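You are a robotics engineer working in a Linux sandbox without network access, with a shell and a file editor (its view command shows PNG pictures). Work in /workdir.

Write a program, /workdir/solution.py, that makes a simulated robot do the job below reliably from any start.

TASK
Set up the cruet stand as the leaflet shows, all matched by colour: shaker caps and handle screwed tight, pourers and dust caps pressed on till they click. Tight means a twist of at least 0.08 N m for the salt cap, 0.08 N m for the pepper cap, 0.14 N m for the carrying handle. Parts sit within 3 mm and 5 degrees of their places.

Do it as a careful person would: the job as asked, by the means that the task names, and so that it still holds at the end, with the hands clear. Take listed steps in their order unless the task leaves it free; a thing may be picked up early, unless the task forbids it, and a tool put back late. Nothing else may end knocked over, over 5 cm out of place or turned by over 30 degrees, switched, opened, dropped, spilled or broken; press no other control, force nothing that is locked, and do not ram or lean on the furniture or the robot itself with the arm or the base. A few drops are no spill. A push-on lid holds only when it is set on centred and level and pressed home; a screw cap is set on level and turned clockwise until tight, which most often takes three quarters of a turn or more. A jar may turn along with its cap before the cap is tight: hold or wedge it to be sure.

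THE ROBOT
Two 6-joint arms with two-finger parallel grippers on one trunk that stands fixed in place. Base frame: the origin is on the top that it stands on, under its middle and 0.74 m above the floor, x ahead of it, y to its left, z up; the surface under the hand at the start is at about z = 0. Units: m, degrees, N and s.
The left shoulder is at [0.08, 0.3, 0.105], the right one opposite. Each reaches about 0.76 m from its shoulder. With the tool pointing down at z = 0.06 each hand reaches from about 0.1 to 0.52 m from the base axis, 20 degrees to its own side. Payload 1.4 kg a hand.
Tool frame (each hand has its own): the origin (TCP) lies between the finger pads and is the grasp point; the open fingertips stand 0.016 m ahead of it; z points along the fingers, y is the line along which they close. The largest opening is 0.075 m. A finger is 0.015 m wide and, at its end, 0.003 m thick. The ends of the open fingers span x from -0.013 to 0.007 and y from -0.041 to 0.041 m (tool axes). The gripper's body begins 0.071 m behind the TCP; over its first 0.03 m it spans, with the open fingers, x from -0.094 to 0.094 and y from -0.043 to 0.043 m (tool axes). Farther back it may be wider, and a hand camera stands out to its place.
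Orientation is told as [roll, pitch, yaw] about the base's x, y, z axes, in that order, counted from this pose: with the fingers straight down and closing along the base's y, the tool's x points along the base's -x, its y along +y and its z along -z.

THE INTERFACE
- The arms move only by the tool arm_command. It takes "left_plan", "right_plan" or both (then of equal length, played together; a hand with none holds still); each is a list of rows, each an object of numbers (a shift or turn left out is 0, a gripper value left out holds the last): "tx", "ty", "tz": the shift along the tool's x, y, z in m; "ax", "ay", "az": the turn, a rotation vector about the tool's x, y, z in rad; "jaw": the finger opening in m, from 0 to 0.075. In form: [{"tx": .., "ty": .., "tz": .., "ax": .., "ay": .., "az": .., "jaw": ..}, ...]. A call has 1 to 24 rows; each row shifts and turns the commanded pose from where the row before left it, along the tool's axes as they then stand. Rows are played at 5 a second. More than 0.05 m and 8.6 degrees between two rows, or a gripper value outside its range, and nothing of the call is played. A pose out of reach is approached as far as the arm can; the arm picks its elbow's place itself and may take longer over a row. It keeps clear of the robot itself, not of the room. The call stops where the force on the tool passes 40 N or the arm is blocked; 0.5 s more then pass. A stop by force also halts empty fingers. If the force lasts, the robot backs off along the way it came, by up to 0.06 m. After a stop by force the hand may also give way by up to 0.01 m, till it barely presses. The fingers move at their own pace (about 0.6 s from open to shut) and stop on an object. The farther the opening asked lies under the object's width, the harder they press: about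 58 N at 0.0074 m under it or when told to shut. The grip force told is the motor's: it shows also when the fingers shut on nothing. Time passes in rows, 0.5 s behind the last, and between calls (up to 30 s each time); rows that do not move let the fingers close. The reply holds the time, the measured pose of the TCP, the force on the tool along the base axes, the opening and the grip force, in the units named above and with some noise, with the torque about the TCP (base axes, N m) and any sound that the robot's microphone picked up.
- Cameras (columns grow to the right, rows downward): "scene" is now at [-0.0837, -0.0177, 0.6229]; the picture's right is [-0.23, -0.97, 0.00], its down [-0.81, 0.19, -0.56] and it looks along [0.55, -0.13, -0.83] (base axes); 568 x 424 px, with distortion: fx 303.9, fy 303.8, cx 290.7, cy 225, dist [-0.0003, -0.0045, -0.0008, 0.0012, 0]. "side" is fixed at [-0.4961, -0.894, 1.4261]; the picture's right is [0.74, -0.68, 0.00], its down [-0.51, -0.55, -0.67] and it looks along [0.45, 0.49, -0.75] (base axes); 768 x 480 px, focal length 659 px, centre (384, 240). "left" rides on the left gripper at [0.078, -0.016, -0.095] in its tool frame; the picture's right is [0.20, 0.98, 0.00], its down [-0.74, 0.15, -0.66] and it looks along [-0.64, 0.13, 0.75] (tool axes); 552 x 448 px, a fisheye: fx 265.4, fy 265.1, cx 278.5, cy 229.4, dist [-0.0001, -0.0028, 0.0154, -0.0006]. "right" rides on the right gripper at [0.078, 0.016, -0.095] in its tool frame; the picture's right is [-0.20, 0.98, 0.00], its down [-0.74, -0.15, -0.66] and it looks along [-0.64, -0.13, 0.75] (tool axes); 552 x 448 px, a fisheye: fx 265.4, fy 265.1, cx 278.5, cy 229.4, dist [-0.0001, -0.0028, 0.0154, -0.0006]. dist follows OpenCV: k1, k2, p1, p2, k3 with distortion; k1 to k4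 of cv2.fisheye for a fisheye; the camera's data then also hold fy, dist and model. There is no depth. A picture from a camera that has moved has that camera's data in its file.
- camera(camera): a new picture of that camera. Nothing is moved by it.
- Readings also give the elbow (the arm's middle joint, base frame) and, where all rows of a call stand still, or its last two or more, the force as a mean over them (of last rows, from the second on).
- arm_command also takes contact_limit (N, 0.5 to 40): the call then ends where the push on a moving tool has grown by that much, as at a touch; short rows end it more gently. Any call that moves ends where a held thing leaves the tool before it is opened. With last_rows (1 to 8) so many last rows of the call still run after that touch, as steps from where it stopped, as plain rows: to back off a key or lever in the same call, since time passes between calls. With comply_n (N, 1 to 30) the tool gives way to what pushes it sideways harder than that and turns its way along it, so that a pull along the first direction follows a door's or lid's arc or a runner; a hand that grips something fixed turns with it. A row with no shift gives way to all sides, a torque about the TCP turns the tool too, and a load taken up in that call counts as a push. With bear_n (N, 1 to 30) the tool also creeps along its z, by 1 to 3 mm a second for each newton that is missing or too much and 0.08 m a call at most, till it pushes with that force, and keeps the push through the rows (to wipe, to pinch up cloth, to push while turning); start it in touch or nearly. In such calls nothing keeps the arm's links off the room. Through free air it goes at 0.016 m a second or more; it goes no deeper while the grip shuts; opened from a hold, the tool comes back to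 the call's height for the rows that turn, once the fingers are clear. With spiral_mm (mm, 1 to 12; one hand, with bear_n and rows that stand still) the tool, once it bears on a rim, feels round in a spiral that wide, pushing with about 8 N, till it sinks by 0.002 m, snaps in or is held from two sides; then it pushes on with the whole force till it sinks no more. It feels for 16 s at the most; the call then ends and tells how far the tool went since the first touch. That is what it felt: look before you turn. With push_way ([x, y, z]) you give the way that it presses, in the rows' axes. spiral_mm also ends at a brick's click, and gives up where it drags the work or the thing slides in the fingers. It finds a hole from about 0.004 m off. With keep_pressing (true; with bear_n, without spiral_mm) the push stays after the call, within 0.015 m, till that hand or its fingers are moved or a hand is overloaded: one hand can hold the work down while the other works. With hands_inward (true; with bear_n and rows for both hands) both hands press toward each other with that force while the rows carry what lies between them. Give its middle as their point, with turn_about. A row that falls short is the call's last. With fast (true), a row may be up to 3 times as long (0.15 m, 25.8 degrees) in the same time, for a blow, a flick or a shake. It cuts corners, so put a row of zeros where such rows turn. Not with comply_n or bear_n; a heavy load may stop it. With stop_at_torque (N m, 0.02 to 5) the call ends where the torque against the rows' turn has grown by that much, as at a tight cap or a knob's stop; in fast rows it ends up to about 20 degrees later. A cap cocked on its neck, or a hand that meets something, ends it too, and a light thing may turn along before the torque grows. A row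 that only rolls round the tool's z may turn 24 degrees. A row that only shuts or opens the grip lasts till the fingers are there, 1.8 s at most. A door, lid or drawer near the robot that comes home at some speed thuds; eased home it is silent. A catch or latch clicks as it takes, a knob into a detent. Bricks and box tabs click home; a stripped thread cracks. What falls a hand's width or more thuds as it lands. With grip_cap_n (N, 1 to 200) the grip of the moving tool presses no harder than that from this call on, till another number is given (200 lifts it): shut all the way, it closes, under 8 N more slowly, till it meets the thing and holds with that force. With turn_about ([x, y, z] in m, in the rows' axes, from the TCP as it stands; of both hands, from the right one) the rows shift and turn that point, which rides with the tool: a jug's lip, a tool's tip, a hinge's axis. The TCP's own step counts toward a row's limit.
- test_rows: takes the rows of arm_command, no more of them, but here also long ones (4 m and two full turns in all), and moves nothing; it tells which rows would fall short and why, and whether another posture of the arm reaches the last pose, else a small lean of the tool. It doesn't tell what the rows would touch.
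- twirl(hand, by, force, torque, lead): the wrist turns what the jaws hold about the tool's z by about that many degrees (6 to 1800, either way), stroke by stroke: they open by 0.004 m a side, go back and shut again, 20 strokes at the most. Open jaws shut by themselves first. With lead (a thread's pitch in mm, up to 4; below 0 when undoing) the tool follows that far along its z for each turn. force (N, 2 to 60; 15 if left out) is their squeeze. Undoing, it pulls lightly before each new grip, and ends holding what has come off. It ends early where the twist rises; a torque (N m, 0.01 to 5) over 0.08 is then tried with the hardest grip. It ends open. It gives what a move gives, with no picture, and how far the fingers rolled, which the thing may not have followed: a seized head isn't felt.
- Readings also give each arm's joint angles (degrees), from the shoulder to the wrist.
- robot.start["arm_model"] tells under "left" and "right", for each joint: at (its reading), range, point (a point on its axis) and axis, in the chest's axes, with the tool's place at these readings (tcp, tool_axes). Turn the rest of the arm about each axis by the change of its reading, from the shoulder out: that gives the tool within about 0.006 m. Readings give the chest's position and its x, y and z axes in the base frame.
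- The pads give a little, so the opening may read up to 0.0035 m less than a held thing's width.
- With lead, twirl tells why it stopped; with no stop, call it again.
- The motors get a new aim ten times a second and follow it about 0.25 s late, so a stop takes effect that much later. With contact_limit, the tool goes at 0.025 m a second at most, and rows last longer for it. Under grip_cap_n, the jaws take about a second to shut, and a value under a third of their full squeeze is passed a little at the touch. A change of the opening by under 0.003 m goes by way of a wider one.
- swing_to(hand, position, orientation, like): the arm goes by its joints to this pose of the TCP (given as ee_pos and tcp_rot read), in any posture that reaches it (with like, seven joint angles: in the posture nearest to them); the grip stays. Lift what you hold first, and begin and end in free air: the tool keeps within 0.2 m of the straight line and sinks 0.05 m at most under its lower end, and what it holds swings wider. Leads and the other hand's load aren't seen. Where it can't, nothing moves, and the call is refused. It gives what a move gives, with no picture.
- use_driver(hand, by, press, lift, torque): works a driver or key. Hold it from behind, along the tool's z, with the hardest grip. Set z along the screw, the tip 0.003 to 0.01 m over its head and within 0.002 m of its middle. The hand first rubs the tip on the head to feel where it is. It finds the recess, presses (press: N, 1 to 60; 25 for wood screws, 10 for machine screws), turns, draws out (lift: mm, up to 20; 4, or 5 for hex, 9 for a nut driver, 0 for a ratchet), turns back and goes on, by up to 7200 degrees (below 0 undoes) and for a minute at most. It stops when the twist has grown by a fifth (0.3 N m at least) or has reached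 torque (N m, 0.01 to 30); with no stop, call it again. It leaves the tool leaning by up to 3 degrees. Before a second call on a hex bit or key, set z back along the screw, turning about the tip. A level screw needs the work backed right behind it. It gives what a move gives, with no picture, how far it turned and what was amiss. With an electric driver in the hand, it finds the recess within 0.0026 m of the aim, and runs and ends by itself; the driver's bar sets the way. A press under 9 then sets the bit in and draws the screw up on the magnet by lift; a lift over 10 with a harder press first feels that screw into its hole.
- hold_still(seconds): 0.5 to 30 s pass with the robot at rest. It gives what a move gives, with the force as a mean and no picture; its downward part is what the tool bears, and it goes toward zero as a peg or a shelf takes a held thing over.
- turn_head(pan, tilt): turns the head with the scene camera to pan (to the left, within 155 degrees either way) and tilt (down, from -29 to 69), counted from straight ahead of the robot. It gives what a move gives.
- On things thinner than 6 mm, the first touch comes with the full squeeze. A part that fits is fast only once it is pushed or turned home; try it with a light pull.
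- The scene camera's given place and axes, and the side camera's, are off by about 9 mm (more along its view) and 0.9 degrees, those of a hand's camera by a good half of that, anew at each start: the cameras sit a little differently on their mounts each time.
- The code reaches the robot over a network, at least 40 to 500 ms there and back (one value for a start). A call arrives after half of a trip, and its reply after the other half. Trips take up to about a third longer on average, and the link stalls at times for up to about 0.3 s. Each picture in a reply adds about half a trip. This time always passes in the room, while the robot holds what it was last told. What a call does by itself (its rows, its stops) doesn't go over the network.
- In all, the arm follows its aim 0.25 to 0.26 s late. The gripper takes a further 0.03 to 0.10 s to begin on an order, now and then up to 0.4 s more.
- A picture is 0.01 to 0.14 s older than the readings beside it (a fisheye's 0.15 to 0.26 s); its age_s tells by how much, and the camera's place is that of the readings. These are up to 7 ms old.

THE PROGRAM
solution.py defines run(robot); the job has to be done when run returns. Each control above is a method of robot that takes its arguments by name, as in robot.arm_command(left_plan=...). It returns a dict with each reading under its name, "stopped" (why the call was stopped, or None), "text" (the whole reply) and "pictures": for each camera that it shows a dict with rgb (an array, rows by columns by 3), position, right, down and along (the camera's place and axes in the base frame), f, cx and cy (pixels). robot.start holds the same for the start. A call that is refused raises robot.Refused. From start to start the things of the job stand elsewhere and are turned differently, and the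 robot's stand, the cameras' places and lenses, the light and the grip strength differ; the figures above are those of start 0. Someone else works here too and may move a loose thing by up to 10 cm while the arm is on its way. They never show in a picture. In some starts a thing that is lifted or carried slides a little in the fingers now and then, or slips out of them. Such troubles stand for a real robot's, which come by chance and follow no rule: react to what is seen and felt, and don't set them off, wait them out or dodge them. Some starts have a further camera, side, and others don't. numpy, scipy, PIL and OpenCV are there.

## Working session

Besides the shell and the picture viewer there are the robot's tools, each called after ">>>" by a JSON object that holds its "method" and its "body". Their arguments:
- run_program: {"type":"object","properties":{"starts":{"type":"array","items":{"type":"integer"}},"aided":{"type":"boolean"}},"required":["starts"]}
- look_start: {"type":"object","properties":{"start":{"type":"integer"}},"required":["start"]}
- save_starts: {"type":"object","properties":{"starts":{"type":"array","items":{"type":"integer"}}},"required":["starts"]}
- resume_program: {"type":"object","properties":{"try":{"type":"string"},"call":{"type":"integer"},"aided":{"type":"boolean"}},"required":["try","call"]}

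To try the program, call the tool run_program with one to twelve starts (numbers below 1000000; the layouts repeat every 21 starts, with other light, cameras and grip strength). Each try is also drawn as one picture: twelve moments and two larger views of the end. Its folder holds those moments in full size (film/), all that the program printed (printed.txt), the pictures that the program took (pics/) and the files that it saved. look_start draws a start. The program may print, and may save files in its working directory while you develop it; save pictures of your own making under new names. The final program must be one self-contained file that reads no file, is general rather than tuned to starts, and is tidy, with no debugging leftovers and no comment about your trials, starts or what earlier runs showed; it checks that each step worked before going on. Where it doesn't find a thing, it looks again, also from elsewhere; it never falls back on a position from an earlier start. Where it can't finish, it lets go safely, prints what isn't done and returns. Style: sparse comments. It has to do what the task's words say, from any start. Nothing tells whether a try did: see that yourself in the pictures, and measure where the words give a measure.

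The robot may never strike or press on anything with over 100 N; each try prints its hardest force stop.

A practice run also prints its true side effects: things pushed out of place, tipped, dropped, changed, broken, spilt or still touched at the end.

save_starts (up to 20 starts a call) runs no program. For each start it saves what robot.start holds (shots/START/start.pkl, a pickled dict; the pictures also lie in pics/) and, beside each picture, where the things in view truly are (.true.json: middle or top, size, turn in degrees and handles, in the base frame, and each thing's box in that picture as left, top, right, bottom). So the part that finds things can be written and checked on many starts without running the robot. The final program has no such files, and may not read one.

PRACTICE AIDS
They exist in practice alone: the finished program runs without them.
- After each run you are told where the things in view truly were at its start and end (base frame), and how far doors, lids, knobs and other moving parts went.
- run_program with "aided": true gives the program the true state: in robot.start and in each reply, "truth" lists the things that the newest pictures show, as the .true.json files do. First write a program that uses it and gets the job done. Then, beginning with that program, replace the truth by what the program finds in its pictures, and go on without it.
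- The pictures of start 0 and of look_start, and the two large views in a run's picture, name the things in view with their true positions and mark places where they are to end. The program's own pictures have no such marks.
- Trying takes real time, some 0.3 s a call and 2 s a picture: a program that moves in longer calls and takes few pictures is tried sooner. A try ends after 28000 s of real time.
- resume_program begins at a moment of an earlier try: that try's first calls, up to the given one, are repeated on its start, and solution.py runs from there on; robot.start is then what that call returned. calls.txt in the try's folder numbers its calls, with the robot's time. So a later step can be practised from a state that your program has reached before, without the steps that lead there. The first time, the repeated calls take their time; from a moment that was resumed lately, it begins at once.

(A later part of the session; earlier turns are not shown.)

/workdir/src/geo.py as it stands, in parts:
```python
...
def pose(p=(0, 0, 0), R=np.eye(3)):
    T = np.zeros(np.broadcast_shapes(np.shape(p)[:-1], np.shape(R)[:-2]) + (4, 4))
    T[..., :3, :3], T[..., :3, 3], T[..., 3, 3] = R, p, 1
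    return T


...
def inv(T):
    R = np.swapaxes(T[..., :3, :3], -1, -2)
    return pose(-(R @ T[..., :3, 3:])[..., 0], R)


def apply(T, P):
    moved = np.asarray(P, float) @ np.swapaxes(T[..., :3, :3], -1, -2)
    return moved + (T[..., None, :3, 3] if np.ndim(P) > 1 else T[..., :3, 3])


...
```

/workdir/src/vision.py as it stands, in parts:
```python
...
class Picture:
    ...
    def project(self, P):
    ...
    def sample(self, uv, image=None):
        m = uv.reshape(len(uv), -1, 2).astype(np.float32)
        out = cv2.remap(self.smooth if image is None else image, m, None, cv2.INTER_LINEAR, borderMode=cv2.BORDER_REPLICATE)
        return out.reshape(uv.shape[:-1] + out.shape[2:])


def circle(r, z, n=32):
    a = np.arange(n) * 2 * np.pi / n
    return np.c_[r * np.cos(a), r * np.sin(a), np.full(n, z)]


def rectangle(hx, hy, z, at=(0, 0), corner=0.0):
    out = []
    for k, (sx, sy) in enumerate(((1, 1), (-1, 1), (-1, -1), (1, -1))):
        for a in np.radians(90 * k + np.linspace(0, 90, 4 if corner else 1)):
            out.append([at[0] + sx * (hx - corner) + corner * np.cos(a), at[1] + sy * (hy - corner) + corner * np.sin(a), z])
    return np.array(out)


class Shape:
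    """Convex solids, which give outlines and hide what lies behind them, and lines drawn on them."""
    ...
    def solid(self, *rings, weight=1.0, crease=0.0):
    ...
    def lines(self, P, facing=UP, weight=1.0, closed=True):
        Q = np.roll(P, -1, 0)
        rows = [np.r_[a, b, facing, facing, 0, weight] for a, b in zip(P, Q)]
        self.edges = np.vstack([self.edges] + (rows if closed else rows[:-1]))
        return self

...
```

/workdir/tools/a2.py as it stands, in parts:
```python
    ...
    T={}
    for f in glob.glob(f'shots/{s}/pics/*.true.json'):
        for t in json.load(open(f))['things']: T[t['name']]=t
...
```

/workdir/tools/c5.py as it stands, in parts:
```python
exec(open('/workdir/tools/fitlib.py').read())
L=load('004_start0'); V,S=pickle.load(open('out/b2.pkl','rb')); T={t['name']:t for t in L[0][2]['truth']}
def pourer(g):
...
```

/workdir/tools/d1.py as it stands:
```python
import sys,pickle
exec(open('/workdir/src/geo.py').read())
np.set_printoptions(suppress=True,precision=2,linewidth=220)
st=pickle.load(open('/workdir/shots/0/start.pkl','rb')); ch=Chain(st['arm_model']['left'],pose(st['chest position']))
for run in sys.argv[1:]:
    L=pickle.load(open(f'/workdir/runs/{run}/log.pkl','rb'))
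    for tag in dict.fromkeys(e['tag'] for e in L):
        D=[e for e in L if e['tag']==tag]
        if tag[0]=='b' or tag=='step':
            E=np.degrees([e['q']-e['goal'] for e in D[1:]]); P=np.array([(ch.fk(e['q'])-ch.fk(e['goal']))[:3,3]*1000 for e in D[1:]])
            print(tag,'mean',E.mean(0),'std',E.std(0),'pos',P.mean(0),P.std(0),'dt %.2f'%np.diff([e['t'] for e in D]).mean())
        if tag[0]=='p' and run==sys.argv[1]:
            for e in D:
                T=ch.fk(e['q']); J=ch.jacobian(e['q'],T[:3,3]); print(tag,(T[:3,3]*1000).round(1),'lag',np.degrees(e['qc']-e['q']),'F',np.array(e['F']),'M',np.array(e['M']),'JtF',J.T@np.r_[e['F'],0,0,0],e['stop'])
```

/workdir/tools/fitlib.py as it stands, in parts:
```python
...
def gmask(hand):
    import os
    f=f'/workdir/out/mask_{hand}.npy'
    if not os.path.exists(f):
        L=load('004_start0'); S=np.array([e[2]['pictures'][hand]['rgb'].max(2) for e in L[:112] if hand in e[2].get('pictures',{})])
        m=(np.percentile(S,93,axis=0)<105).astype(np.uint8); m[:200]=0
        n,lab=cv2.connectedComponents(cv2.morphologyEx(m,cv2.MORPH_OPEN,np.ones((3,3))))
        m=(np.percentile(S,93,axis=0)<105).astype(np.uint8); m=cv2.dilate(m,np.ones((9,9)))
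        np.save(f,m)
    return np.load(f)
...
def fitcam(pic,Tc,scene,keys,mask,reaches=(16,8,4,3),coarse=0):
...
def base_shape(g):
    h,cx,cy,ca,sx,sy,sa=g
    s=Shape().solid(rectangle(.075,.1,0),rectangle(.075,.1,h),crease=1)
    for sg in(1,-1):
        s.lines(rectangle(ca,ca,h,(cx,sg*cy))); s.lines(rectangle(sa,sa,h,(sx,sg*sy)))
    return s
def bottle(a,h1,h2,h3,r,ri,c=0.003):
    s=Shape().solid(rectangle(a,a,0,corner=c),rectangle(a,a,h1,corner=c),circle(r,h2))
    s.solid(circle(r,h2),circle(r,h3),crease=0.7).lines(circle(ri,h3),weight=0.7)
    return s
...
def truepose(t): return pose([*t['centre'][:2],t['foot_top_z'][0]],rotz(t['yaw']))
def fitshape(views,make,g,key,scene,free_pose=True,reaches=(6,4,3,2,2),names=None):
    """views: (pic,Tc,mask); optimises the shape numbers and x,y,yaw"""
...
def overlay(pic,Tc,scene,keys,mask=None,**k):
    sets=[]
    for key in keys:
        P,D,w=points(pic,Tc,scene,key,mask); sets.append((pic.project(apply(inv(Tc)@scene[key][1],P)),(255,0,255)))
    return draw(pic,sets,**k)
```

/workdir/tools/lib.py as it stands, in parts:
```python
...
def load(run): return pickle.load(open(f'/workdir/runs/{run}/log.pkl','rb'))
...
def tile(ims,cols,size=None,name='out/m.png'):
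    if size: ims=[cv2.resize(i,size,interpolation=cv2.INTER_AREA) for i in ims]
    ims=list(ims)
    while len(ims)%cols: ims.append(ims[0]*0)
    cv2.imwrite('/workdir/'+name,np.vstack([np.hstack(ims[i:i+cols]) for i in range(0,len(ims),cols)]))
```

>>> {"method": "run_program", "body": {"starts": [0,1], "aided": true}}

```text
start 0: the program ran to its end; ended at 173 s after 147 calls; force stops 0; side effects: none; picture: runs/008_start0/film.png
truly, at the start (base frame, m): oil cruet middle [0.49, 0.109, 0.071], turned 72.0 degrees; vinegar cruet middle [0.438, -0.201, 0.071], turned 30.0 degrees; salt shaker middle [0.361, 0.124, 0.047], turned -57.0 degrees; pepper shaker middle [0.396, -0.271, 0.047], turned 63.0 degrees; oil pourer middle [0.484, 0.285, 0.039], turned -79.0 degrees; oil dust cap middle [0.313, 0.208, 0.023], turned 167.0 degrees; vinegar pourer middle [0.484, -0.353, 0.039], turned -62.0 degrees; vinegar dust cap middle [0.324, -0.286, 0.023], turned 16.0 degrees; salt cap middle [0.225, 0.16, 0.02], turned -128.0 degrees; pepper cap middle [0.244, -0.252, 0.02], turned -33.0 degrees; carrying handle middle [0.244, -0.463, 0.113], turned -2.0 degrees; cruet base middle [0.407, -0.038, 0.032], turned -90.0 degrees; cruet board middle [0.367, -0.038, 0.019], turned -90.0 degrees; red striped towel middle [0.355, 0.582, 0.019], its own corners [[0.329, 0.669, 0.013], [0.264, 0.549, 0.001], [0.342, 0.473, 0.002], [0.528, 0.622, 0.002]], 31% lying open; cruet leaflet middle [0.661, -0.004, 0.133], turned -91.0 degrees
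truly, at the end (base frame, m): oil cruet middle [0.49, 0.109, 0.071], turned 72.0 degrees; vinegar cruet middle [0.438, -0.201, 0.071], turned 29.0 degrees; salt shaker middle [0.361, 0.124, 0.047], turned -57.0 degrees; pepper shaker middle [0.396, -0.271, 0.047], turned 63.0 degrees; oil pourer middle [0.484, 0.285, 0.039], turned -79.0 degrees; oil dust cap middle [0.313, 0.208, 0.023], turned 167.0 degrees; vinegar pourer middle [0.484, -0.353, 0.039], turned -63.0 degrees; vinegar dust cap middle [0.324, -0.286, 0.023], turned 16.0 degrees; salt cap middle [0.225, 0.16, 0.02], turned -128.0 degrees; pepper cap middle [0.244, -0.252, 0.02], turned -33.0 degrees; carrying handle middle [0.244, -0.463, 0.113], turned -2.0 degrees; cruet base middle [0.407, -0.038, 0.032], turned -90.0 degrees; cruet board middle [0.367, -0.038, 0.019], turned -90.0 degrees; red striped towel middle [0.355, 0.582, 0.019], its own corners [[0.329, 0.669, 0.013], [0.264, 0.549, 0.001], [0.342, 0.473, 0.002], [0.528, 0.622, 0.002]], 31% lying open; cruet leaflet middle [0.661, -0.004, 0.133], turned -91.0 degrees; green napkin middle [0.099, 0.633, 0.02], its own corners [[0.121, 0.618, 0.001], [0.083, 0.513, 0.001], [0.146, 0.593, 0.011], [0.082, 0.777, 0.001]], 18% lying open
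time_s: 172.6
left_ee_pos: [0.3329, 0.2901, 0.0745]
left_tcp_rot: [-0.3, -35.3, 0.6]
left_wrist_force: [1.3, -0.5, -3.1]
left_torque: [-0.03, -0.1, 0.03]
left_width: 0.0
left_gripper_force: 39.4
left_joint angles: [2.6, -21.3, 0.0, 137.6, 28.4, 91.5, 2.6]
left_elbow: [-0.0159, 0.3032, 0.3512]
right_ee_pos: [0.3991, -0.2936, 0.1215]
right_tcp_rot: [0.7, 1.0, -0.3]
right_wrist_force: [-0.7, 0.9, -0.3]
right_torque: [0.01, 0.0, -0.01]
right_width: 0.0751
right_gripper_force: 0.1
right_joint angles: [0.6, 25.9, 0.0, 73.6, 81.4, 89.2, 0.9]
right_elbow: [0.1952, -0.299, 0.3418]
chest position: [-0.0002, 0.0001, 0.105]
chest axes: [[1.0, 0.0, 0.0], [0.0, 1.0, 0.0], [0.0, 0.0, 1.0]]
head pan, tilt: [-13.1, 55.9]

start 1: the program ran to its end; ended at 185 s after 147 calls; force stops 0; side effects: none; picture: runs/008_start1/film.png
truly, at the start (base frame, m): oil cruet middle [0.483, 0.202, 0.071], turned 119.0 degrees; vinegar cruet middle [0.406, -0.176, 0.071], turned -86.0 degrees; salt shaker middle [0.387, 0.241, 0.047], turned -164.0 degrees; pepper shaker middle [0.343, -0.202, 0.047], turned -177.0 degrees; oil pourer middle [0.473, 0.316, 0.039], turned 88.0 degrees; oil dust cap middle [0.292, 0.317, 0.023], turned -115.0 degrees; vinegar pourer middle [0.468, -0.302, 0.039], turned -3.0 degrees; vinegar dust cap middle [0.294, -0.295, 0.023], turned 83.0 degrees; salt cap middle [0.243, 0.221, 0.02], turned 9.0 degrees; pepper cap middle [0.262, -0.227, 0.02], turned 23.0 degrees; carrying handle middle [0.25, -0.378, 0.113], turned -55.0 degrees; cruet base middle [0.407, 0.012, 0.032], turned -90.0 degrees; cruet board middle [0.367, 0.012, 0.019], turned -90.0 degrees; cruet leaflet middle [0.653, 0.06, 0.133], turned -88.0 degrees; red striped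 towel middle [0.355, 0.632, 0.019], its own corners [[0.329, 0.719, 0.013], [0.264, 0.599, 0.001], [0.342, 0.523, 0.002], [0.528, 0.672, 0.002]], 31% lying open
truly, at the end (base frame, m): oil cruet middle [0.483, 0.202, 0.071], turned 119.0 degrees; vinegar cruet middle [0.406, -0.176, 0.071], turned -86.0 degrees; salt shaker middle [0.387, 0.241, 0.047], turned -164.0 degrees; pepper shaker middle [0.343, -0.202, 0.047], turned -177.0 degrees; oil pourer middle [0.473, 0.316, 0.039], turned 88.0 degrees; oil dust cap middle [0.292, 0.317, 0.023], turned -115.0 degrees; vinegar pourer middle [0.468, -0.302, 0.039], turned -3.0 degrees; vinegar dust cap middle [0.294, -0.295, 0.023], turned 83.0 degrees; salt cap middle [0.243, 0.221, 0.02], turned 9.0 degrees; pepper cap middle [0.262, -0.227, 0.02], turned 23.0 degrees; carrying handle middle [0.25, -0.378, 0.113], turned -55.0 degrees; cruet board middle [0.367, 0.012, 0.019], turned -90.0 degrees; cruet base middle [0.407, 0.012, 0.032], turned -90.0 degrees; red striped towel middle [0.355, 0.632, 0.019], its own corners [[0.329, 0.719, 0.013], [0.264, 0.599, 0.001], [0.342, 0.523, 0.002], [0.528, 0.672, 0.002]], 31% lying open; cruet leaflet middle [0.653, 0.06, 0.133], turned -88.0 degrees
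time_s: 185.0
left_ee_pos: [0.332, 0.2898, 0.0741]
left_tcp_rot: [-0.5, -35.4, 0.6]
left_wrist_force: [-0.6, 1.2, -4.6]
left_torque: [-0.05, -0.08, 0.01]
left_width: 0.0
left_gripper_force: 39.8
left_joint angles: [2.5, -21.7, 0.0, 138.0, 28.2, 91.3, 2.5]
left_elbow: [-0.0169, 0.3031, 0.3498]
right_ee_pos: [0.398, -0.2938, 0.1214]
right_tcp_rot: [0.8, 1.2, -0.6]
right_wrist_force: [-0.5, -0.2, -0.1]
right_torque: [0.03, 0.01, -0.02]
right_width: 0.075
right_gripper_force: 0.0
right_joint angles: [0.5, 25.9, 0.0, 73.7, 81.5, 89.2, 1.1]
right_elbow: [0.1951, -0.299, 0.343]
chest position: [0.0, -0.0, 0.1049]
chest axes: [[1.0, 0.0, 0.0], [0.0, 1.0, 0.0], [0.0, 0.0, 1.0]]
head pan, tilt: [-6.8, 62.6]
```

```bash
cd /workdir && python tools/d1.py 008_start0 008_start1
```

```text
Traceback (most recent call last):
  File "/workdir/tools/d1.py", line 9, in <module>
    if tag[0]=='b' or tag=='step':
       ~~~^^^
IndexError: string index out of range
```

```bash
cd /workdir && sed -i "s/tag\[0\]==/tag[:1]==/g" tools/d1.py && python tools/d1.py 008_start0 008_start1
```

```text
b0.8_2_1 mean [-0.34  0.45 -0.2   0.33 -0.24 -0.36] std [0.18 0.25 0.23 0.17 0.12 0.11] pos [-0.43 -1.32 -1.67] [0.89 0.91 1.59] dt 1.18
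b0.8_3_3 mean [-0.06  0.3  -0.01  0.3  -0.14 -0.16] std [0.13 0.15 0.2  0.14 0.1  0.16] pos [-0.73  0.19 -2.08] [0.64 0.74 0.64] dt 1.78
b0.5_2_1 mean [ 0.07  0.12  0.15  0.18  0.07 -0.09] std [0.3  0.14 0.26 0.16 0.19 0.18] pos [-0.98  0.43 -1.98] [0.52 1.37 1.45] dt 1.18
b1.2_2_4 mean [-0.07  0.37 -0.01  0.22 -0.17 -0.26] std [0.27 0.23 0.23 0.23 0.2  0.19] pos [-0.39  0.03 -2.27] [0.71 1.1  1.18] dt 1.77
step mean [ 0.11  0.1   0.25 -0.18  0.12  0.1 ] std [0.13 0.32 0.26 0.35 0.22 0.19] pos [ 0.03  0.32 -1.75] [1.23 0.91 2.2 ] dt 0.79
press10 [332.5 291.5  60.5] lag [ 0.11  0.55  0.72 -0.41  0.84  0.59] F [ 1.16 -0.59  2.62] M [0.08 0.04 0.08] JtF [-0.15 -0.71 -1.01 -0.29  0.09 -0.03] None
press10 [330.8 291.2  56.4] lag [ 0.18  0.81  0.67 -0.82  0.83  0.56] F [ 1.01 -0.23  2.41] M [0.12 0.1  0.06] JtF [-0.05 -0.65 -0.91 -0.25  0.03 -0.01] None
press10 [330.9 290.7  52.4] lag [ 0.23  1.07  0.65 -0.85  0.75  0.61] F [ 0.12 -0.12  3.28] M [0.06 0.08 0.06] JtF [-0.03 -0.83 -0.84 -0.04  0.02 -0.  ] None
press10 [331.1 291.3  46.8] lag [ 0.16  1.02  0.56 -0.72  0.85  0.64] F [ 0.24 -0.04  3.23] M [0.11 0.12 0.05] JtF [-0.01 -0.83 -0.86 -0.07  0.   -0.  ] None
press10 [331.7 291.2  41.8] lag [ 0.11  0.83  0.76 -0.83  0.74  0.6 ] F [ 0.45 -0.37  2.99] M [0.04 0.08 0.07] JtF [-0.1  -0.78 -0.87 -0.12  0.06 -0.02] None
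press10 [331.7 291.3  36.6] lag [ 0.09  0.94  0.61 -0.68  0.74  0.58] F [ 0.34 -0.65  2.8 ] M [0.07 0.11 0.06] JtF [-0.17 -0.73 -0.79 -0.09  0.1  -0.03] None
press10 [332.4 291.3  32.1] lag [ 0.09  0.86  0.81 -0.81  0.74  0.57] F [ 0.37 -0.69  3.06] M [0.11 0.07 0.06] JtF [-0.18 -0.8  -0.86 -0.1   0.11 -0.03] None
press10 [330.5 291.6  27.8] lag [ 0.04  1.18  0.65 -1.16  0.72  0.52] F [ 0.14 -0.92  4.56] M [0.06 0.08 0.11] JtF [-0.25 -1.16 -1.13 -0.05  0.15 -0.04] None
press10 [330.5 291.5  27.6] lag [ 0.06  1.65  1.34 -2.32  0.73  0.54] F [ 0.52 -0.52  8.73] M [0.09 0.12 0.05] JtF [-0.14 -2.23 -2.23 -0.14  0.07 -0.02] None
press10 [330.6 291.5  27.4] lag [ 0.06  2.12  2.03 -3.48  0.73  0.54] F [ 0.94 -0.39 12.06] M [0.1  0.12 0.06] JtF [-0.1  -3.1  -3.15 -0.25  0.05 -0.01] None
press10 [330.5 291.4  27. ] lag [ 0.08  2.64  2.63 -4.6   0.73  0.56] F [ 0.61 -0.2  16.87] M [0.04 0.12 0.06] JtF [-0.05 -4.28 -4.16 -0.17  0.01 -0.  ] None
press10 [330.5 291.7  26.8] lag [ 0.02  3.27  3.15 -5.66  0.72  0.51] F [ 0.41 -0.69 21.14] M [0.04 0.1  0.09] JtF [-0.18 -5.34 -5.1  -0.14  0.09 -0.02] None
press10 [330.4 291.6  26.6] lag [ 0.05  4.22  3.35 -6.4   0.75  0.53] F [-1.05 -0.46 24.44] M [0.01 0.14 0.12] JtF [-0.13 -6.05 -5.41  0.17  0.05 -0.01] None
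press10 [330.4 291.5  26.7] lag [ 0.07  3.64  2.73 -5.2   0.75  0.55] F [-1.4  -0.6  22.08] M [0.   0.09 0.05] JtF [-0.17 -5.43 -4.74  0.26  0.08 -0.02] None
press10 [330.3 291.7  27.1] lag [ 0.03  2.7   1.33 -2.76  0.75  0.52] F [-2.2  -1.13 15.05] M [ 0.02 -0.09  0.07] JtF [-0.32 -3.6  -2.82  0.47  0.18 -0.04] None
press10 [330.2 291.8  27.5] lag [ 0.01  1.76 -0.05 -0.45  0.75  0.5 ] F [-3.06 -0.9   6.82] M [ 0.07 -0.07  0.08] JtF [-0.27 -1.47 -0.58  0.71  0.16 -0.04] None
press10 [328.7 291.5  28.1] lag [ 0.07  0.78 -1.3   1.29  0.73  0.56] F [-4.17 -0.57 -1.47] M [ 0.06 -0.1   0.05] JtF [-0.19  0.68  1.76  1.02  0.12 -0.02] None
press10 [325.7 291.5  34.2] lag [ 0.06  0.04 -1.45  0.98  0.68  0.56] F [-3.33 -0.1  -2.57] M [ 0.09 -0.08  0.03] JtF [-0.06  0.87  1.71  0.8   0.04 -0.  ] None
press10 [324.6 291.7  41.2] lag [ 0.01 -0.62 -1.48  0.87  0.64  0.51] F [-1.08 -0.67 -3.95] M [ 0.05 -0.08  0.06] JtF [-0.19  1.03  1.26  0.23  0.12 -0.03] None
press10 [326.5 291.2  50. ] lag [ 0.1  -1.12 -1.22  1.01  0.63  0.5 ] F [ 0.15 -0.3  -3.99] M [ 0.08 -0.1   0.04] JtF [-0.08  0.98  0.88 -0.07  0.05 -0.02] None
press35 [330.6 290.9  57.8] lag [-0.31 -0.23  0.93 -1.   -0.14  0.25] F [2.72 0.23 2.88] M [-0.02  0.12  0.05] JtF [ 0.09 -0.85 -1.78 -0.89 -0.06  0.01] None
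press35 [330.9 290.5  54.9] lag [-0.19  0.14  1.08 -1.22 -0.06  0.34] F [1.53 1.17 2.94] M [-0.01  0.1   0.01] JtF [ 0.33 -0.81 -1.45 -0.63 -0.21  0.05] None
press35 [331.1 290.4  51. ] lag [-0.15  0.48  1.02 -1.19 -0.03  0.36] F [0.07 1.09 3.87] M [0.   0.09 0.05] JtF [ 0.3  -0.97 -1.33 -0.4  -0.19  0.05] None
press35 [332.  290.3  45.2] lag [-0.14  0.2   1.   -0.91 -0.02  0.37] F [0.08 1.28 3.7 ] M [-0.02  0.08  0.01] JtF [ 0.35 -0.94 -1.26 -0.39 -0.22  0.06] None
press35 [331.7 290.3  40. ] lag [-0.13  0.3   0.91 -0.9  -0.02  0.37] F [0.13 0.5  3.74] M [0.02 0.09 0.03] JtF [ 0.14 -0.95 -1.29 -0.41 -0.09  0.02] None
press35 [331.9 291.1  36.8] lag [-0.32  0.49  1.23 -1.42 -0.07  0.3 ] F [-0.25 -0.26  4.  ] M [-0.03  0.1   0.07] JtF [-0.07 -0.99 -1.27 -0.36  0.04 -0.01] None
press35 [331.3 290.5  31.4] lag [-0.18  0.65  1.05 -1.39 -0.05  0.33] F [-0.21  0.35  3.18] M [0.   0.09 0.  ] JtF [ 0.09 -0.78 -0.99 -0.28 -0.06  0.01] None
press35 [332.3 290.3  26.1] lag [-0.14  0.47  1.05 -1.13 -0.02  0.37] F [0.19 0.45 4.01] M [-0.02  0.06  0.03] JtF [ 0.12 -1.03 -1.38 -0.45 -0.08  0.02] None
press35 [335.2 290.2  25.1] lag [-0.19  0.84  1.52 -1.25 -0.12  0.3 ] F [-1.4   0.61  6.85] M [-0.01  0.13  0.07] JtF [ 0.15 -1.64 -1.8  -0.41 -0.11  0.03] None
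press35 [339.9 290.   25. ] lag [-0.12  1.25  1.94 -0.89  0.04  0.4 ] F [-2.75  0.86  9.68] M [-0.01  0.13  0.06] JtF [ 0.21 -2.3  -2.31 -0.46 -0.15  0.04] None
press35 [345.2 289.7  24.4] lag [-0.12  1.51  2.27 -0.17 -0.    0.35] F [-3.9   0.12 12.17] M [0.   0.05 0.07] JtF [-0.01 -2.92 -2.8  -0.57 -0.02  0.  ] None
press35 [350.8 289.6  23.9] lag [-0.22  1.78  2.54  0.7  -0.14  0.3 ] F [-4.72  0.37 13.79] M [-0.02  0.07  0.05] JtF [ 0.06 -3.36 -3.11 -0.66 -0.06  0.01] None
press35 [355.7 289.6  23.1] lag [-0.26  2.24  2.52  1.76 -0.13  0.29] F [-4.97  0.13 15.13] M [-0.05  0.02  0.03] JtF [-0.01 -3.77 -3.52 -0.87 -0.02  0.  ] None
press35 [355.6 289.   23.5] lag [-0.14  1.41  1.83  3.27 -0.12  0.31] F [-0.96  0.91  8.91] M [-0.08  0.   -0.05] JtF [ 0.26 -2.38 -2.73 -0.92 -0.16  0.04] None
press35 [353.3 289.2  24.2] lag [-0.11  0.15  0.51  5.35 -0.02  0.35] F [ 2.19  0.23 -0.68] M [-0.06 -0.12 -0.01] JtF [ 0.09  0.01 -0.5  -0.37 -0.05  0.01] None
press35 [342.2 289.9  25. ] lag [-0.15 -0.1  -0.25  3.66 -0.03  0.34] F [ 1.85  0.29 -2.77] M [-0.04 -0.15  0.05] JtF [ 0.1   0.58  0.32 -0.08 -0.05  0.01] None
press35 [332.2 290.1  25.9] lag [-0.07 -0.67 -0.87  2.13  0.03  0.41] F [ 1.25  0.3  -4.19] M [-0.01 -0.17  0.02] JtF [ 0.09  0.96  0.98  0.16 -0.05  0.01] None
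press35 [326.3 290.4  32.1] lag [-0.17 -0.69 -1.12  0.91 -0.15  0.3 ] F [ 0.33 -0.05 -4.64] M [-0.01 -0.09  0.01] JtF [-0.01  1.12  1.42  0.38  0.01 -0.  ] None
press35 [326.4 290.2  41.1] lag [-0.04 -0.81 -1.22  1.03  0.02  0.41] F [ 0.44  1.02 -4.72] M [-0.04 -0.11  0.  ] JtF [ 0.28  1.14  1.45  0.37 -0.16  0.05] None
press35 [326.8 290.4  50.8] lag [-0.1  -0.83 -1.26  1.09 -0.02  0.36] F [ 0.01  1.04 -4.52] M [-0.04 -0.09 -0.03] JtF [ 0.28  1.12  1.54  0.45 -0.16  0.05] None
b0.8_2_1 mean [-0.04  0.4  -0.27  0.53 -0.11 -0.14] std [0.14 0.09 0.14 0.18 0.11 0.09] pos [-0.63  0.16 -1.4 ] [0.45 0.6  0.93] dt 1.27
b0.8_3_3 mean [ 0.02  0.37 -0.17  0.43  0.04 -0.13] std [0.14 0.18 0.18 0.09 0.18 0.12] pos [-0.63  0.1  -1.67] [0.65 0.47 0.34] dt 1.88
b0.5_2_1 mean [0.09 0.33 0.1  0.11 0.14 0.02] std [0.13 0.14 0.26 0.21 0.16 0.13] pos [-0.32  0.2  -2.58] [0.66 0.57 1.29] dt 1.25
b1.2_2_4 mean [ 0.07  0.4  -0.1   0.43  0.02 -0.07] std [0.17 0.12 0.17 0.15 0.2  0.11] pos [-0.72  0.51 -2.28] [0.42 0.47 0.5 ] dt 1.86
step mean [ 0.06  0.07  0.2  -0.17  0.08  0.08] std [0.13 0.3  0.29 0.33 0.18 0.22] pos [ 0.06  0.14 -1.32] [1.45 0.69 2.44] dt 0.86
```

```bash
cd /workdir
cat > tools/e1.py <<'EOF'
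import pickle,json,numpy as np,cv2
S={}
for s in range(40):
    st=pickle.load(open(f'/workdir/shots/{s}/start.pkl','rb'))
    for cam in('scene','left','right'):
        rgb=st['pictures'][cam]['rgb'].astype(np.float32); rgb=cv2.GaussianBlur(rgb,(0,0),.7)
        for t in json.load(open(f'/workdir/shots/{s}/pics/000_{cam}.true.json'))['things']:
            l,tp,r,b=t['box']; w,h=r-l,b-tp; n=t['name']
            if n in('cruet leaflet','carrying handle'): continue
            if n=='cruet board':
                p=rgb[tp:b:7,l:r:7].reshape(-1,3); k='bg'
            else:
                p=rgb[tp+int(h*.35):b-int(h*.3),l+int(w*.3):r-int(w*.3)].reshape(-1,3); k={'oil':'g','vin':'r','sal':'b','pep':'k','cru':'w','red':'t','gre':'n'}[n[:3]]
                if len(p)>60: p=p[np.random.choice(len(p),60)]
            S.setdefault(k,[]).append(p)
col={'bg':(200,200,200),'w':(255,200,255),'t':(150,150,255),'n':(150,255,150),'g':(0,160,0),'r':(0,0,220),'b':(255,0,0),'k':(0,0,0)}
A=np.full((800,1600,3),255,np.uint8)
for k,c in col.items():
    p=np.log(np.vstack(S[k])+8); p=p[np.random.choice(len(p),min(len(p),30000 if k=='bg' else 4000),False)]
    a,b,v=p[:,1]-p[:,0],p[:,2]-p[:,1],p.max(1)
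    for x,y in zip(400+a*250,400-b*250): A[int(np.clip(y,0,799)),int(np.clip(x,0,799))]=c
    for x,y in zip(1300+(a+b)*250,800-(v-2.5)*250): A[int(np.clip(y,0,799)),int(np.clip(x,800,1599))]=c
for t in np.arange(-1.5,1.6,.5):
    cv2.putText(A,'%.1f'%t,(int(400+t*250)-10,790),0,.5,(0,0,0)); cv2.putText(A,'%.1f'%t,(0,int(400-t*250)),0,.5,(0,0,0)); cv2.putText(A,'%.1f'%t,(int(1300+t*250)-10,790),0,.5,(0,0,0))
for v in(20,40,60,80,120,200): cv2.putText(A,str(v),(800,int(800-(np.log(v+8)-2.5)*250)),0,.5,(0,0,0))
cv2.imwrite('/workdir/out/m.png',cv2.erode(A,np.ones((2,2))))
EOF
python tools/e1.py
```

```text
Traceback (most recent call last):
  File "/workdir/tools/e1.py", line 8, in <module>
    l,tp,r,b=t['box']; w,h=r-l,b-tp; n=t['name']
             ~^^^^^^^
KeyError: 'box'
```

View /workdir/out/m.png

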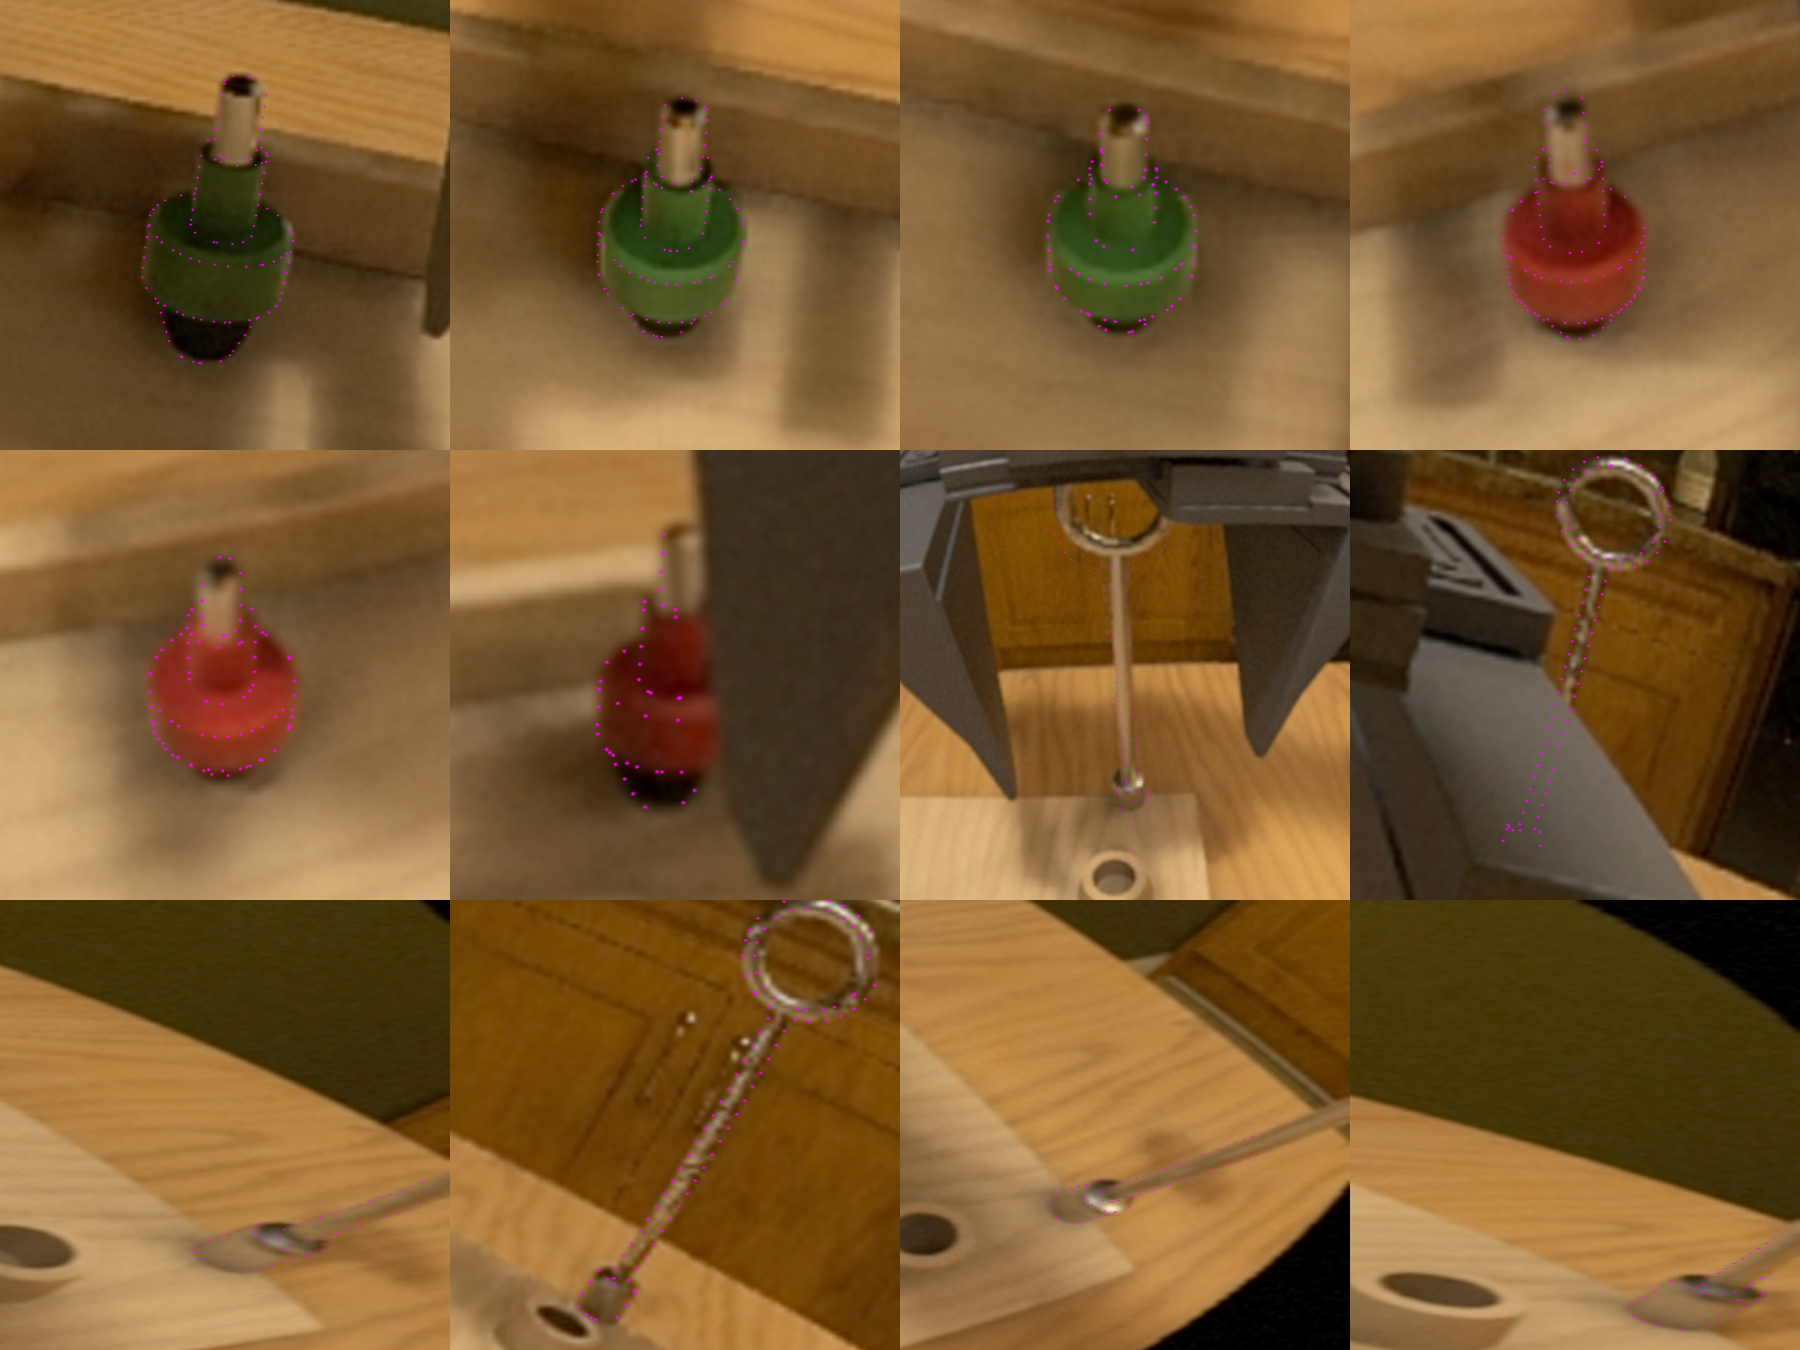

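```bash
cd /workdir && sed -i "s/            l,tp,r,b=t\['box'\]/            if 'box' not in t: continue\n            l,tp,r,b=t['box']/; s/'gre':'n'}\[n\[:3\]\]/'gre':'n'}.get(n[:3],'x')/" tools/e1.py && python tools/e1.py && python -c "
import cv2; a=cv2.imread('/workdir/out/m.png'); cv2.imwrite('/workdir/out/m.png',cv2.resize(a,None,fx=.75,fy=.75,interpolation=cv2.INTER_AREA))"
```

```text
(no output)
```

View /workdir/out/m.png

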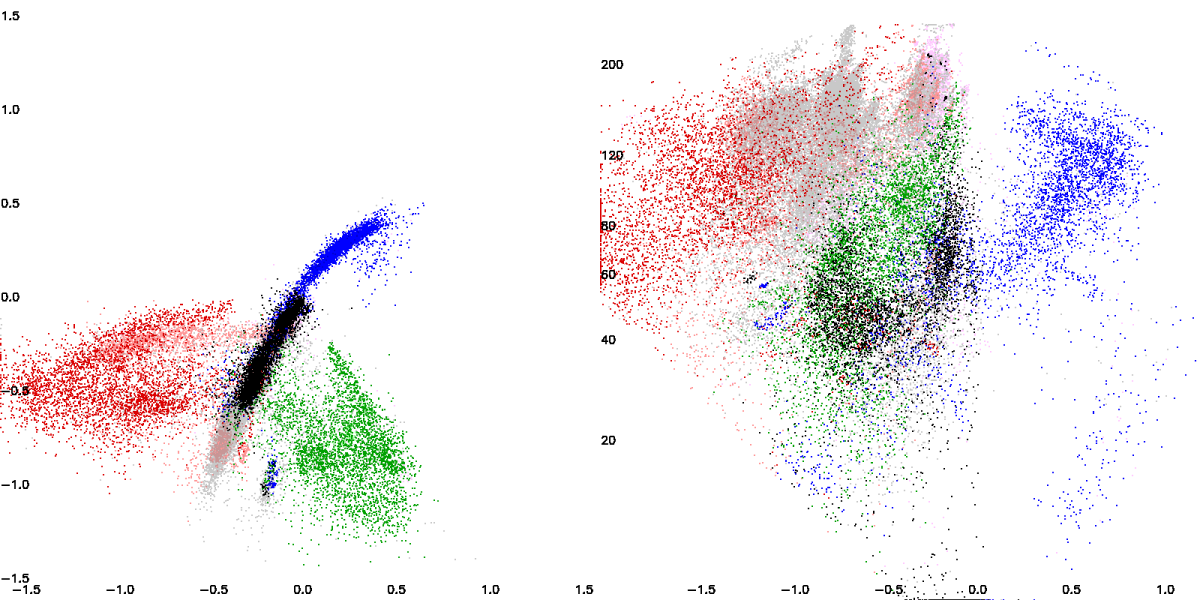

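```bash
cd /workdir && cat > tools/c7.py <<'EOF'
exec(open('/workdir/tools/fitlib.py').read())
import glob
L=load('004_start0'); V,S=pickle.load(open('out/b2.pkl','rb')); T={t['name']:t for t in L[0][2]['truth']}
print(T['cruet board'],T['cruet leaflet'])
D=[]
for s in range(40):
    t={}
    for f in glob.glob(f'shots/{s}/pics/*.true.json'):
        for a in json.load(open(f))['things']: t[a['name']]=a
    D.append(np.r_[np.subtract(t['cruet leaflet']['centre'],t['cruet base']['centre']),t['cruet leaflet']['yaw'],np.subtract(t['cruet board']['centre'],t['cruet base']['centre']),t['cruet board']['yaw']])
print(np.min(D,0),np.max(D,0))
scene={'base':(base_shape([.028,.036,.058,.0235,-.04,.058,.0195]),S['base'])}
for k in('oil cruet','vinegar cruet'): scene[k]=(bottle(.022,.086,.1,.118,.0126,.0078),S[k])
for k in('salt shaker','pepper shaker'): scene[k]=(bottle(.018,.0475,.0575,.07,.0132,.0102),S[k])
views=[(Picture(L[i][2]['pictures'][v[1]]),v[0],gmask(v[1])) for i,v in V.items() if len(v)>2 and v[3]>.4 and v[5]>250 and i<112]
def holder(g): return Shape().solid(circle(g[0],0),circle(g[0],g[1]),crease=.5).lines(circle(g[2],g[1]))
for k,p in(('h1',(.427,.247)),('h2',(.427,-.323)),('h3',(.267,-.398))):
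    scene[k]=(None,pose((*p,.012))); fitshape(views,holder,[.015,.012,.009],k,scene,True,(12,8,6,4,3,2,2))
def board(g): return Shape().solid(rectangle(.165,.43,0),rectangle(.165,.43,.012),crease=.5).solid(rectangle(g[0],g[1],.012,(g[2],0)),rectangle(g[0],g[1],g[3],(g[2],0)),crease=1)
scene['board']=(None,pose((.367,-.038,0))); fitshape(views,board,[.006,.43,.159,.038],'board',scene,False,(8,6,4,3,2))
def felt(g):
    s=Shape()
    for sg in(1,-1):
        for c,a,z in((.036,g[0],g[1]),(-.04,g[2],g[3])): s.lines(rectangle(a,a,z,(c,sg*.058))[:2 if sg>0 else 4]*1,closed=False)
    return s
ims=[overlay(v[0],v[1],scene,['h1','h2','h3','board'],v[2],scale=2) for v in views[3::7][:4]]
tile(ims,2,(883,717))
EOF
python tools/c7.py
```

```text
{'name': 'cruet board', 'centre': [0.367, -0.038, 0.019], 'size': [0.86, 0.33, 0.038], 'yaw': -90.0, 'tilt': 0, 'foot_top_z': [0.0, 0.038]} {'name': 'cruet leaflet', 'centre': [0.661, -0.004, 0.133], 'size': [0.42, 0.193, 0.265], 'yaw': -91.0, 'tilt': 0, 'foot_top_z': [0.0, 0.265]}
[  0.24   -0.084   0.101 -92.     -0.04    0.     -0.013 -90.   ] [  0.254   0.049   0.101 -88.     -0.04    0.     -0.013 -90.   ]
h1 [11.91 17.2  11.61] at [423.5 247.5  12. ] yaw 3.0 rms 0.50 q 0.35 n 1235
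h2 [12.32 16.38 11.41] at [ 423.9 -322.2   12. ] yaw -0.9 rms 0.49 q 0.32 n 986
h3 [16.04 16.83  6.15] at [ 265.8 -394.7   12. ] yaw 0.2 rms 0.52 q 0.15 n 1124
board [  6.11 431.74 160.89  35.27] at [367. -38.   0.] yaw 0.0 rms 0.38 q 0.48 n 23900
```

View /workdir/out/m.png

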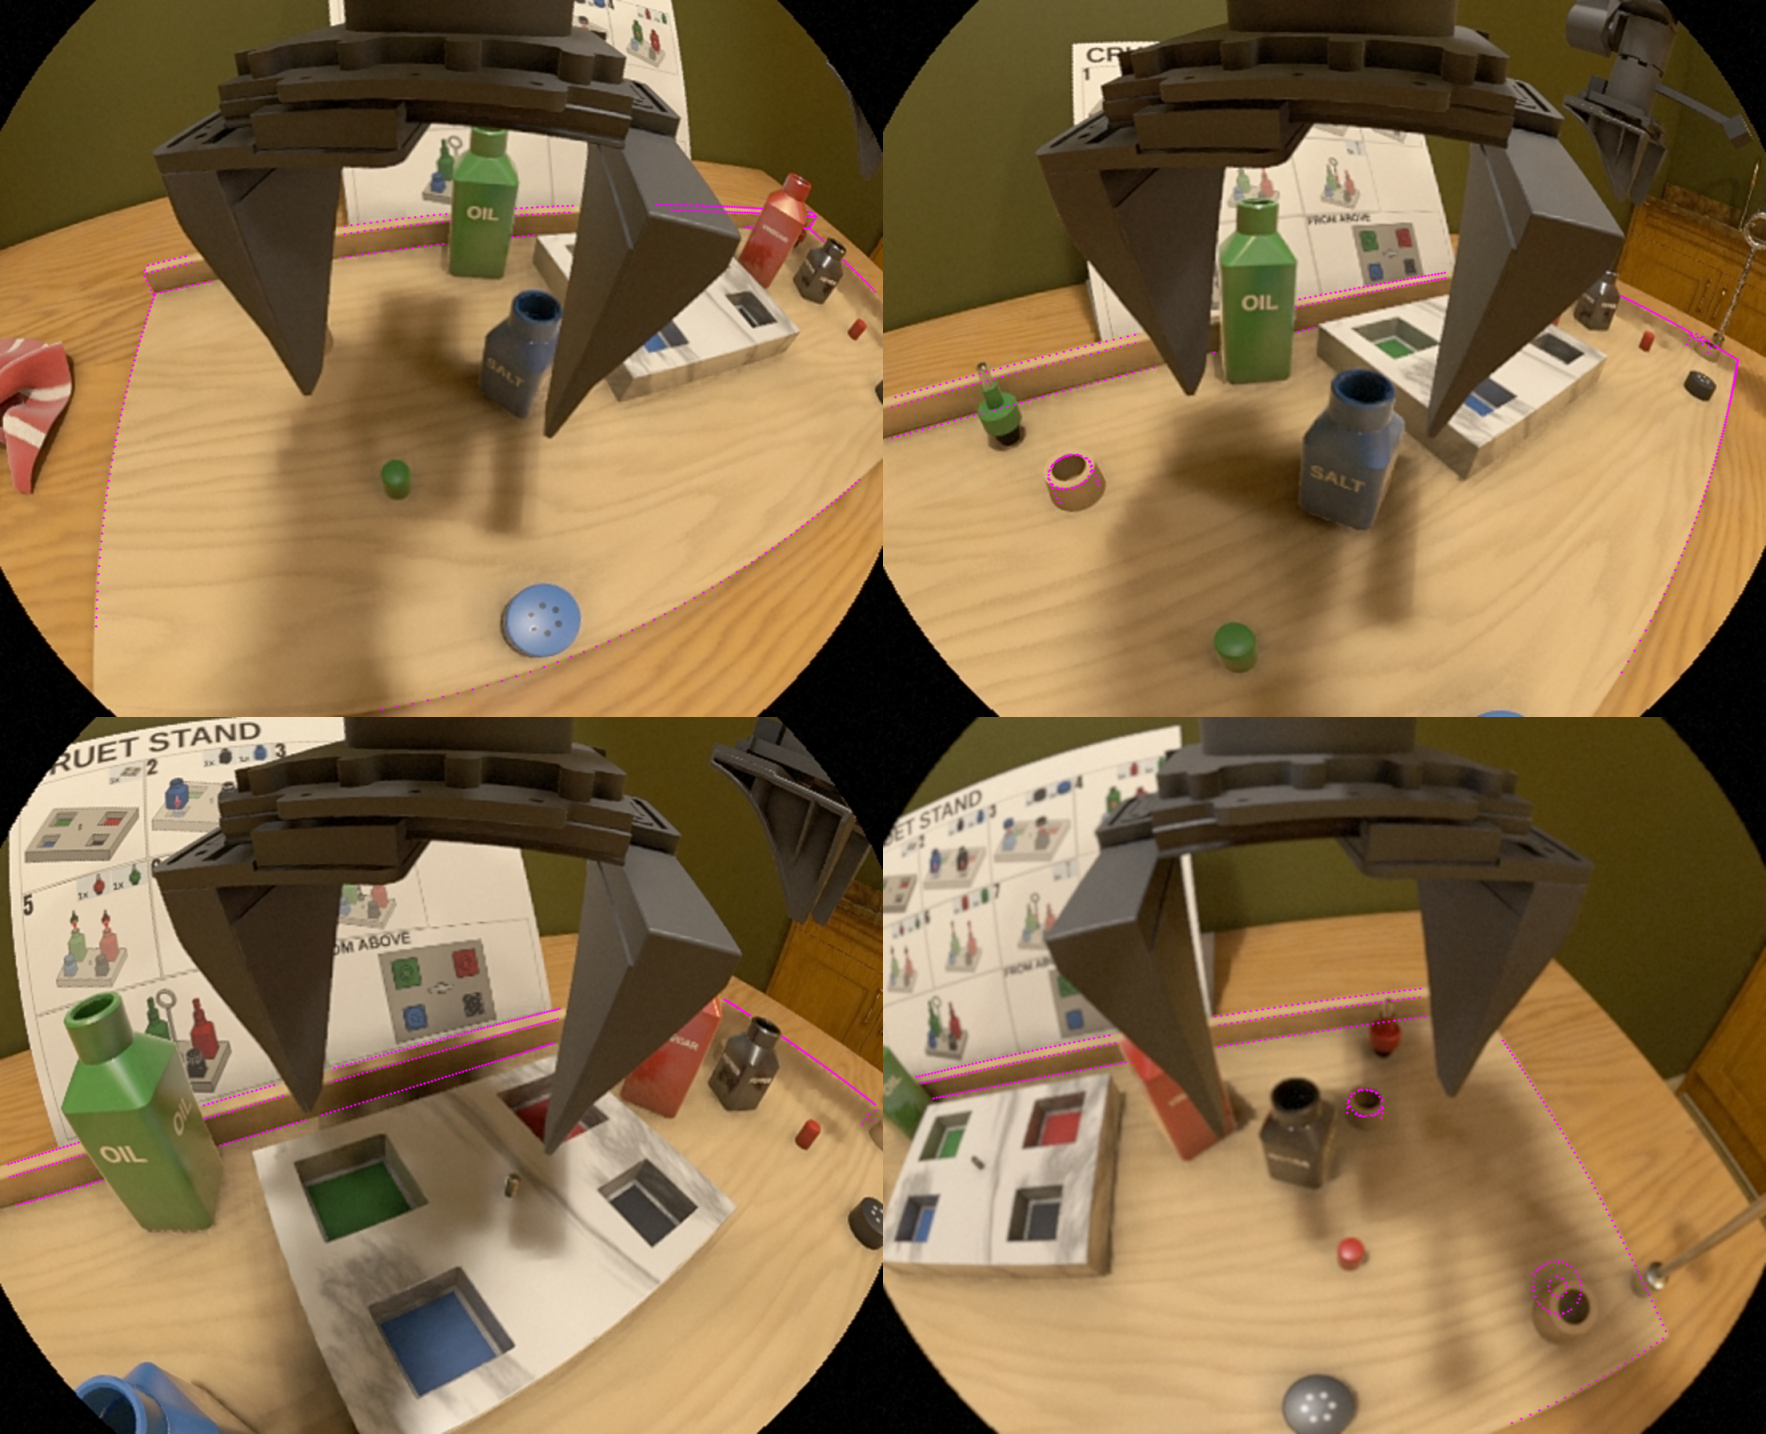

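```bash
cd /workdir && cat > tools/c8.py <<'EOF'
exec(open('/workdir/tools/fitlib.py').read())
import glob
ims=[]
for s in range(12):
    t={}
    for f in glob.glob(f'shots/{s}/pics/*.true.json'):
        for a in json.load(open(f))['things']: t[a['name']]=a
    st=pickle.load(open(f'shots/{s}/start.pkl','rb')); b=t['cruet base']['centre']
    scene={'base':(base_shape([.028,.036,.058,.0235,-.04,.058,.0195]),pose((*b[:2],.012)))}
    for k in('oil cruet','vinegar cruet'): scene[k]=(bottle(.022,.086,.1,.118,.0126,.0078),truepose(t[k]))
    for k in('salt shaker','pepper shaker'): scene[k]=(bottle(.018,.0475,.0575,.07,.0132,.0102),truepose(t[k]))
    pic=Picture(st['pictures']['scene']); Tc=fitcam(pic,pic.given,scene,list(scene),None,(6,4,3,2),16)[0]
    X,Y=np.mgrid[.15:-.35:-.002,.58:-.58:-.002]; P=np.stack([X+b[0],Y+b[1],X*0+.028],-1)
    im=pic.sample(pic.project(apply(inv(Tc),P.reshape(-1,3))).reshape(*X.shape,2),pic.rgb)[:,:,::-1].astype(np.uint8).copy()
    for x,y in((.0165,.285),(.0165,-.285),(-.16,-.362)): cv2.circle(im,(int((.58-y)/.002),int((.15-x)/.002)),11,(255,0,255),1)
    cv2.putText(im,str(s),(4,18),0,.6,(255,255,255),2); ims.append(im)
tile(ims,3)
EOF
python tools/c8.py
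```

```text
(no output)
```

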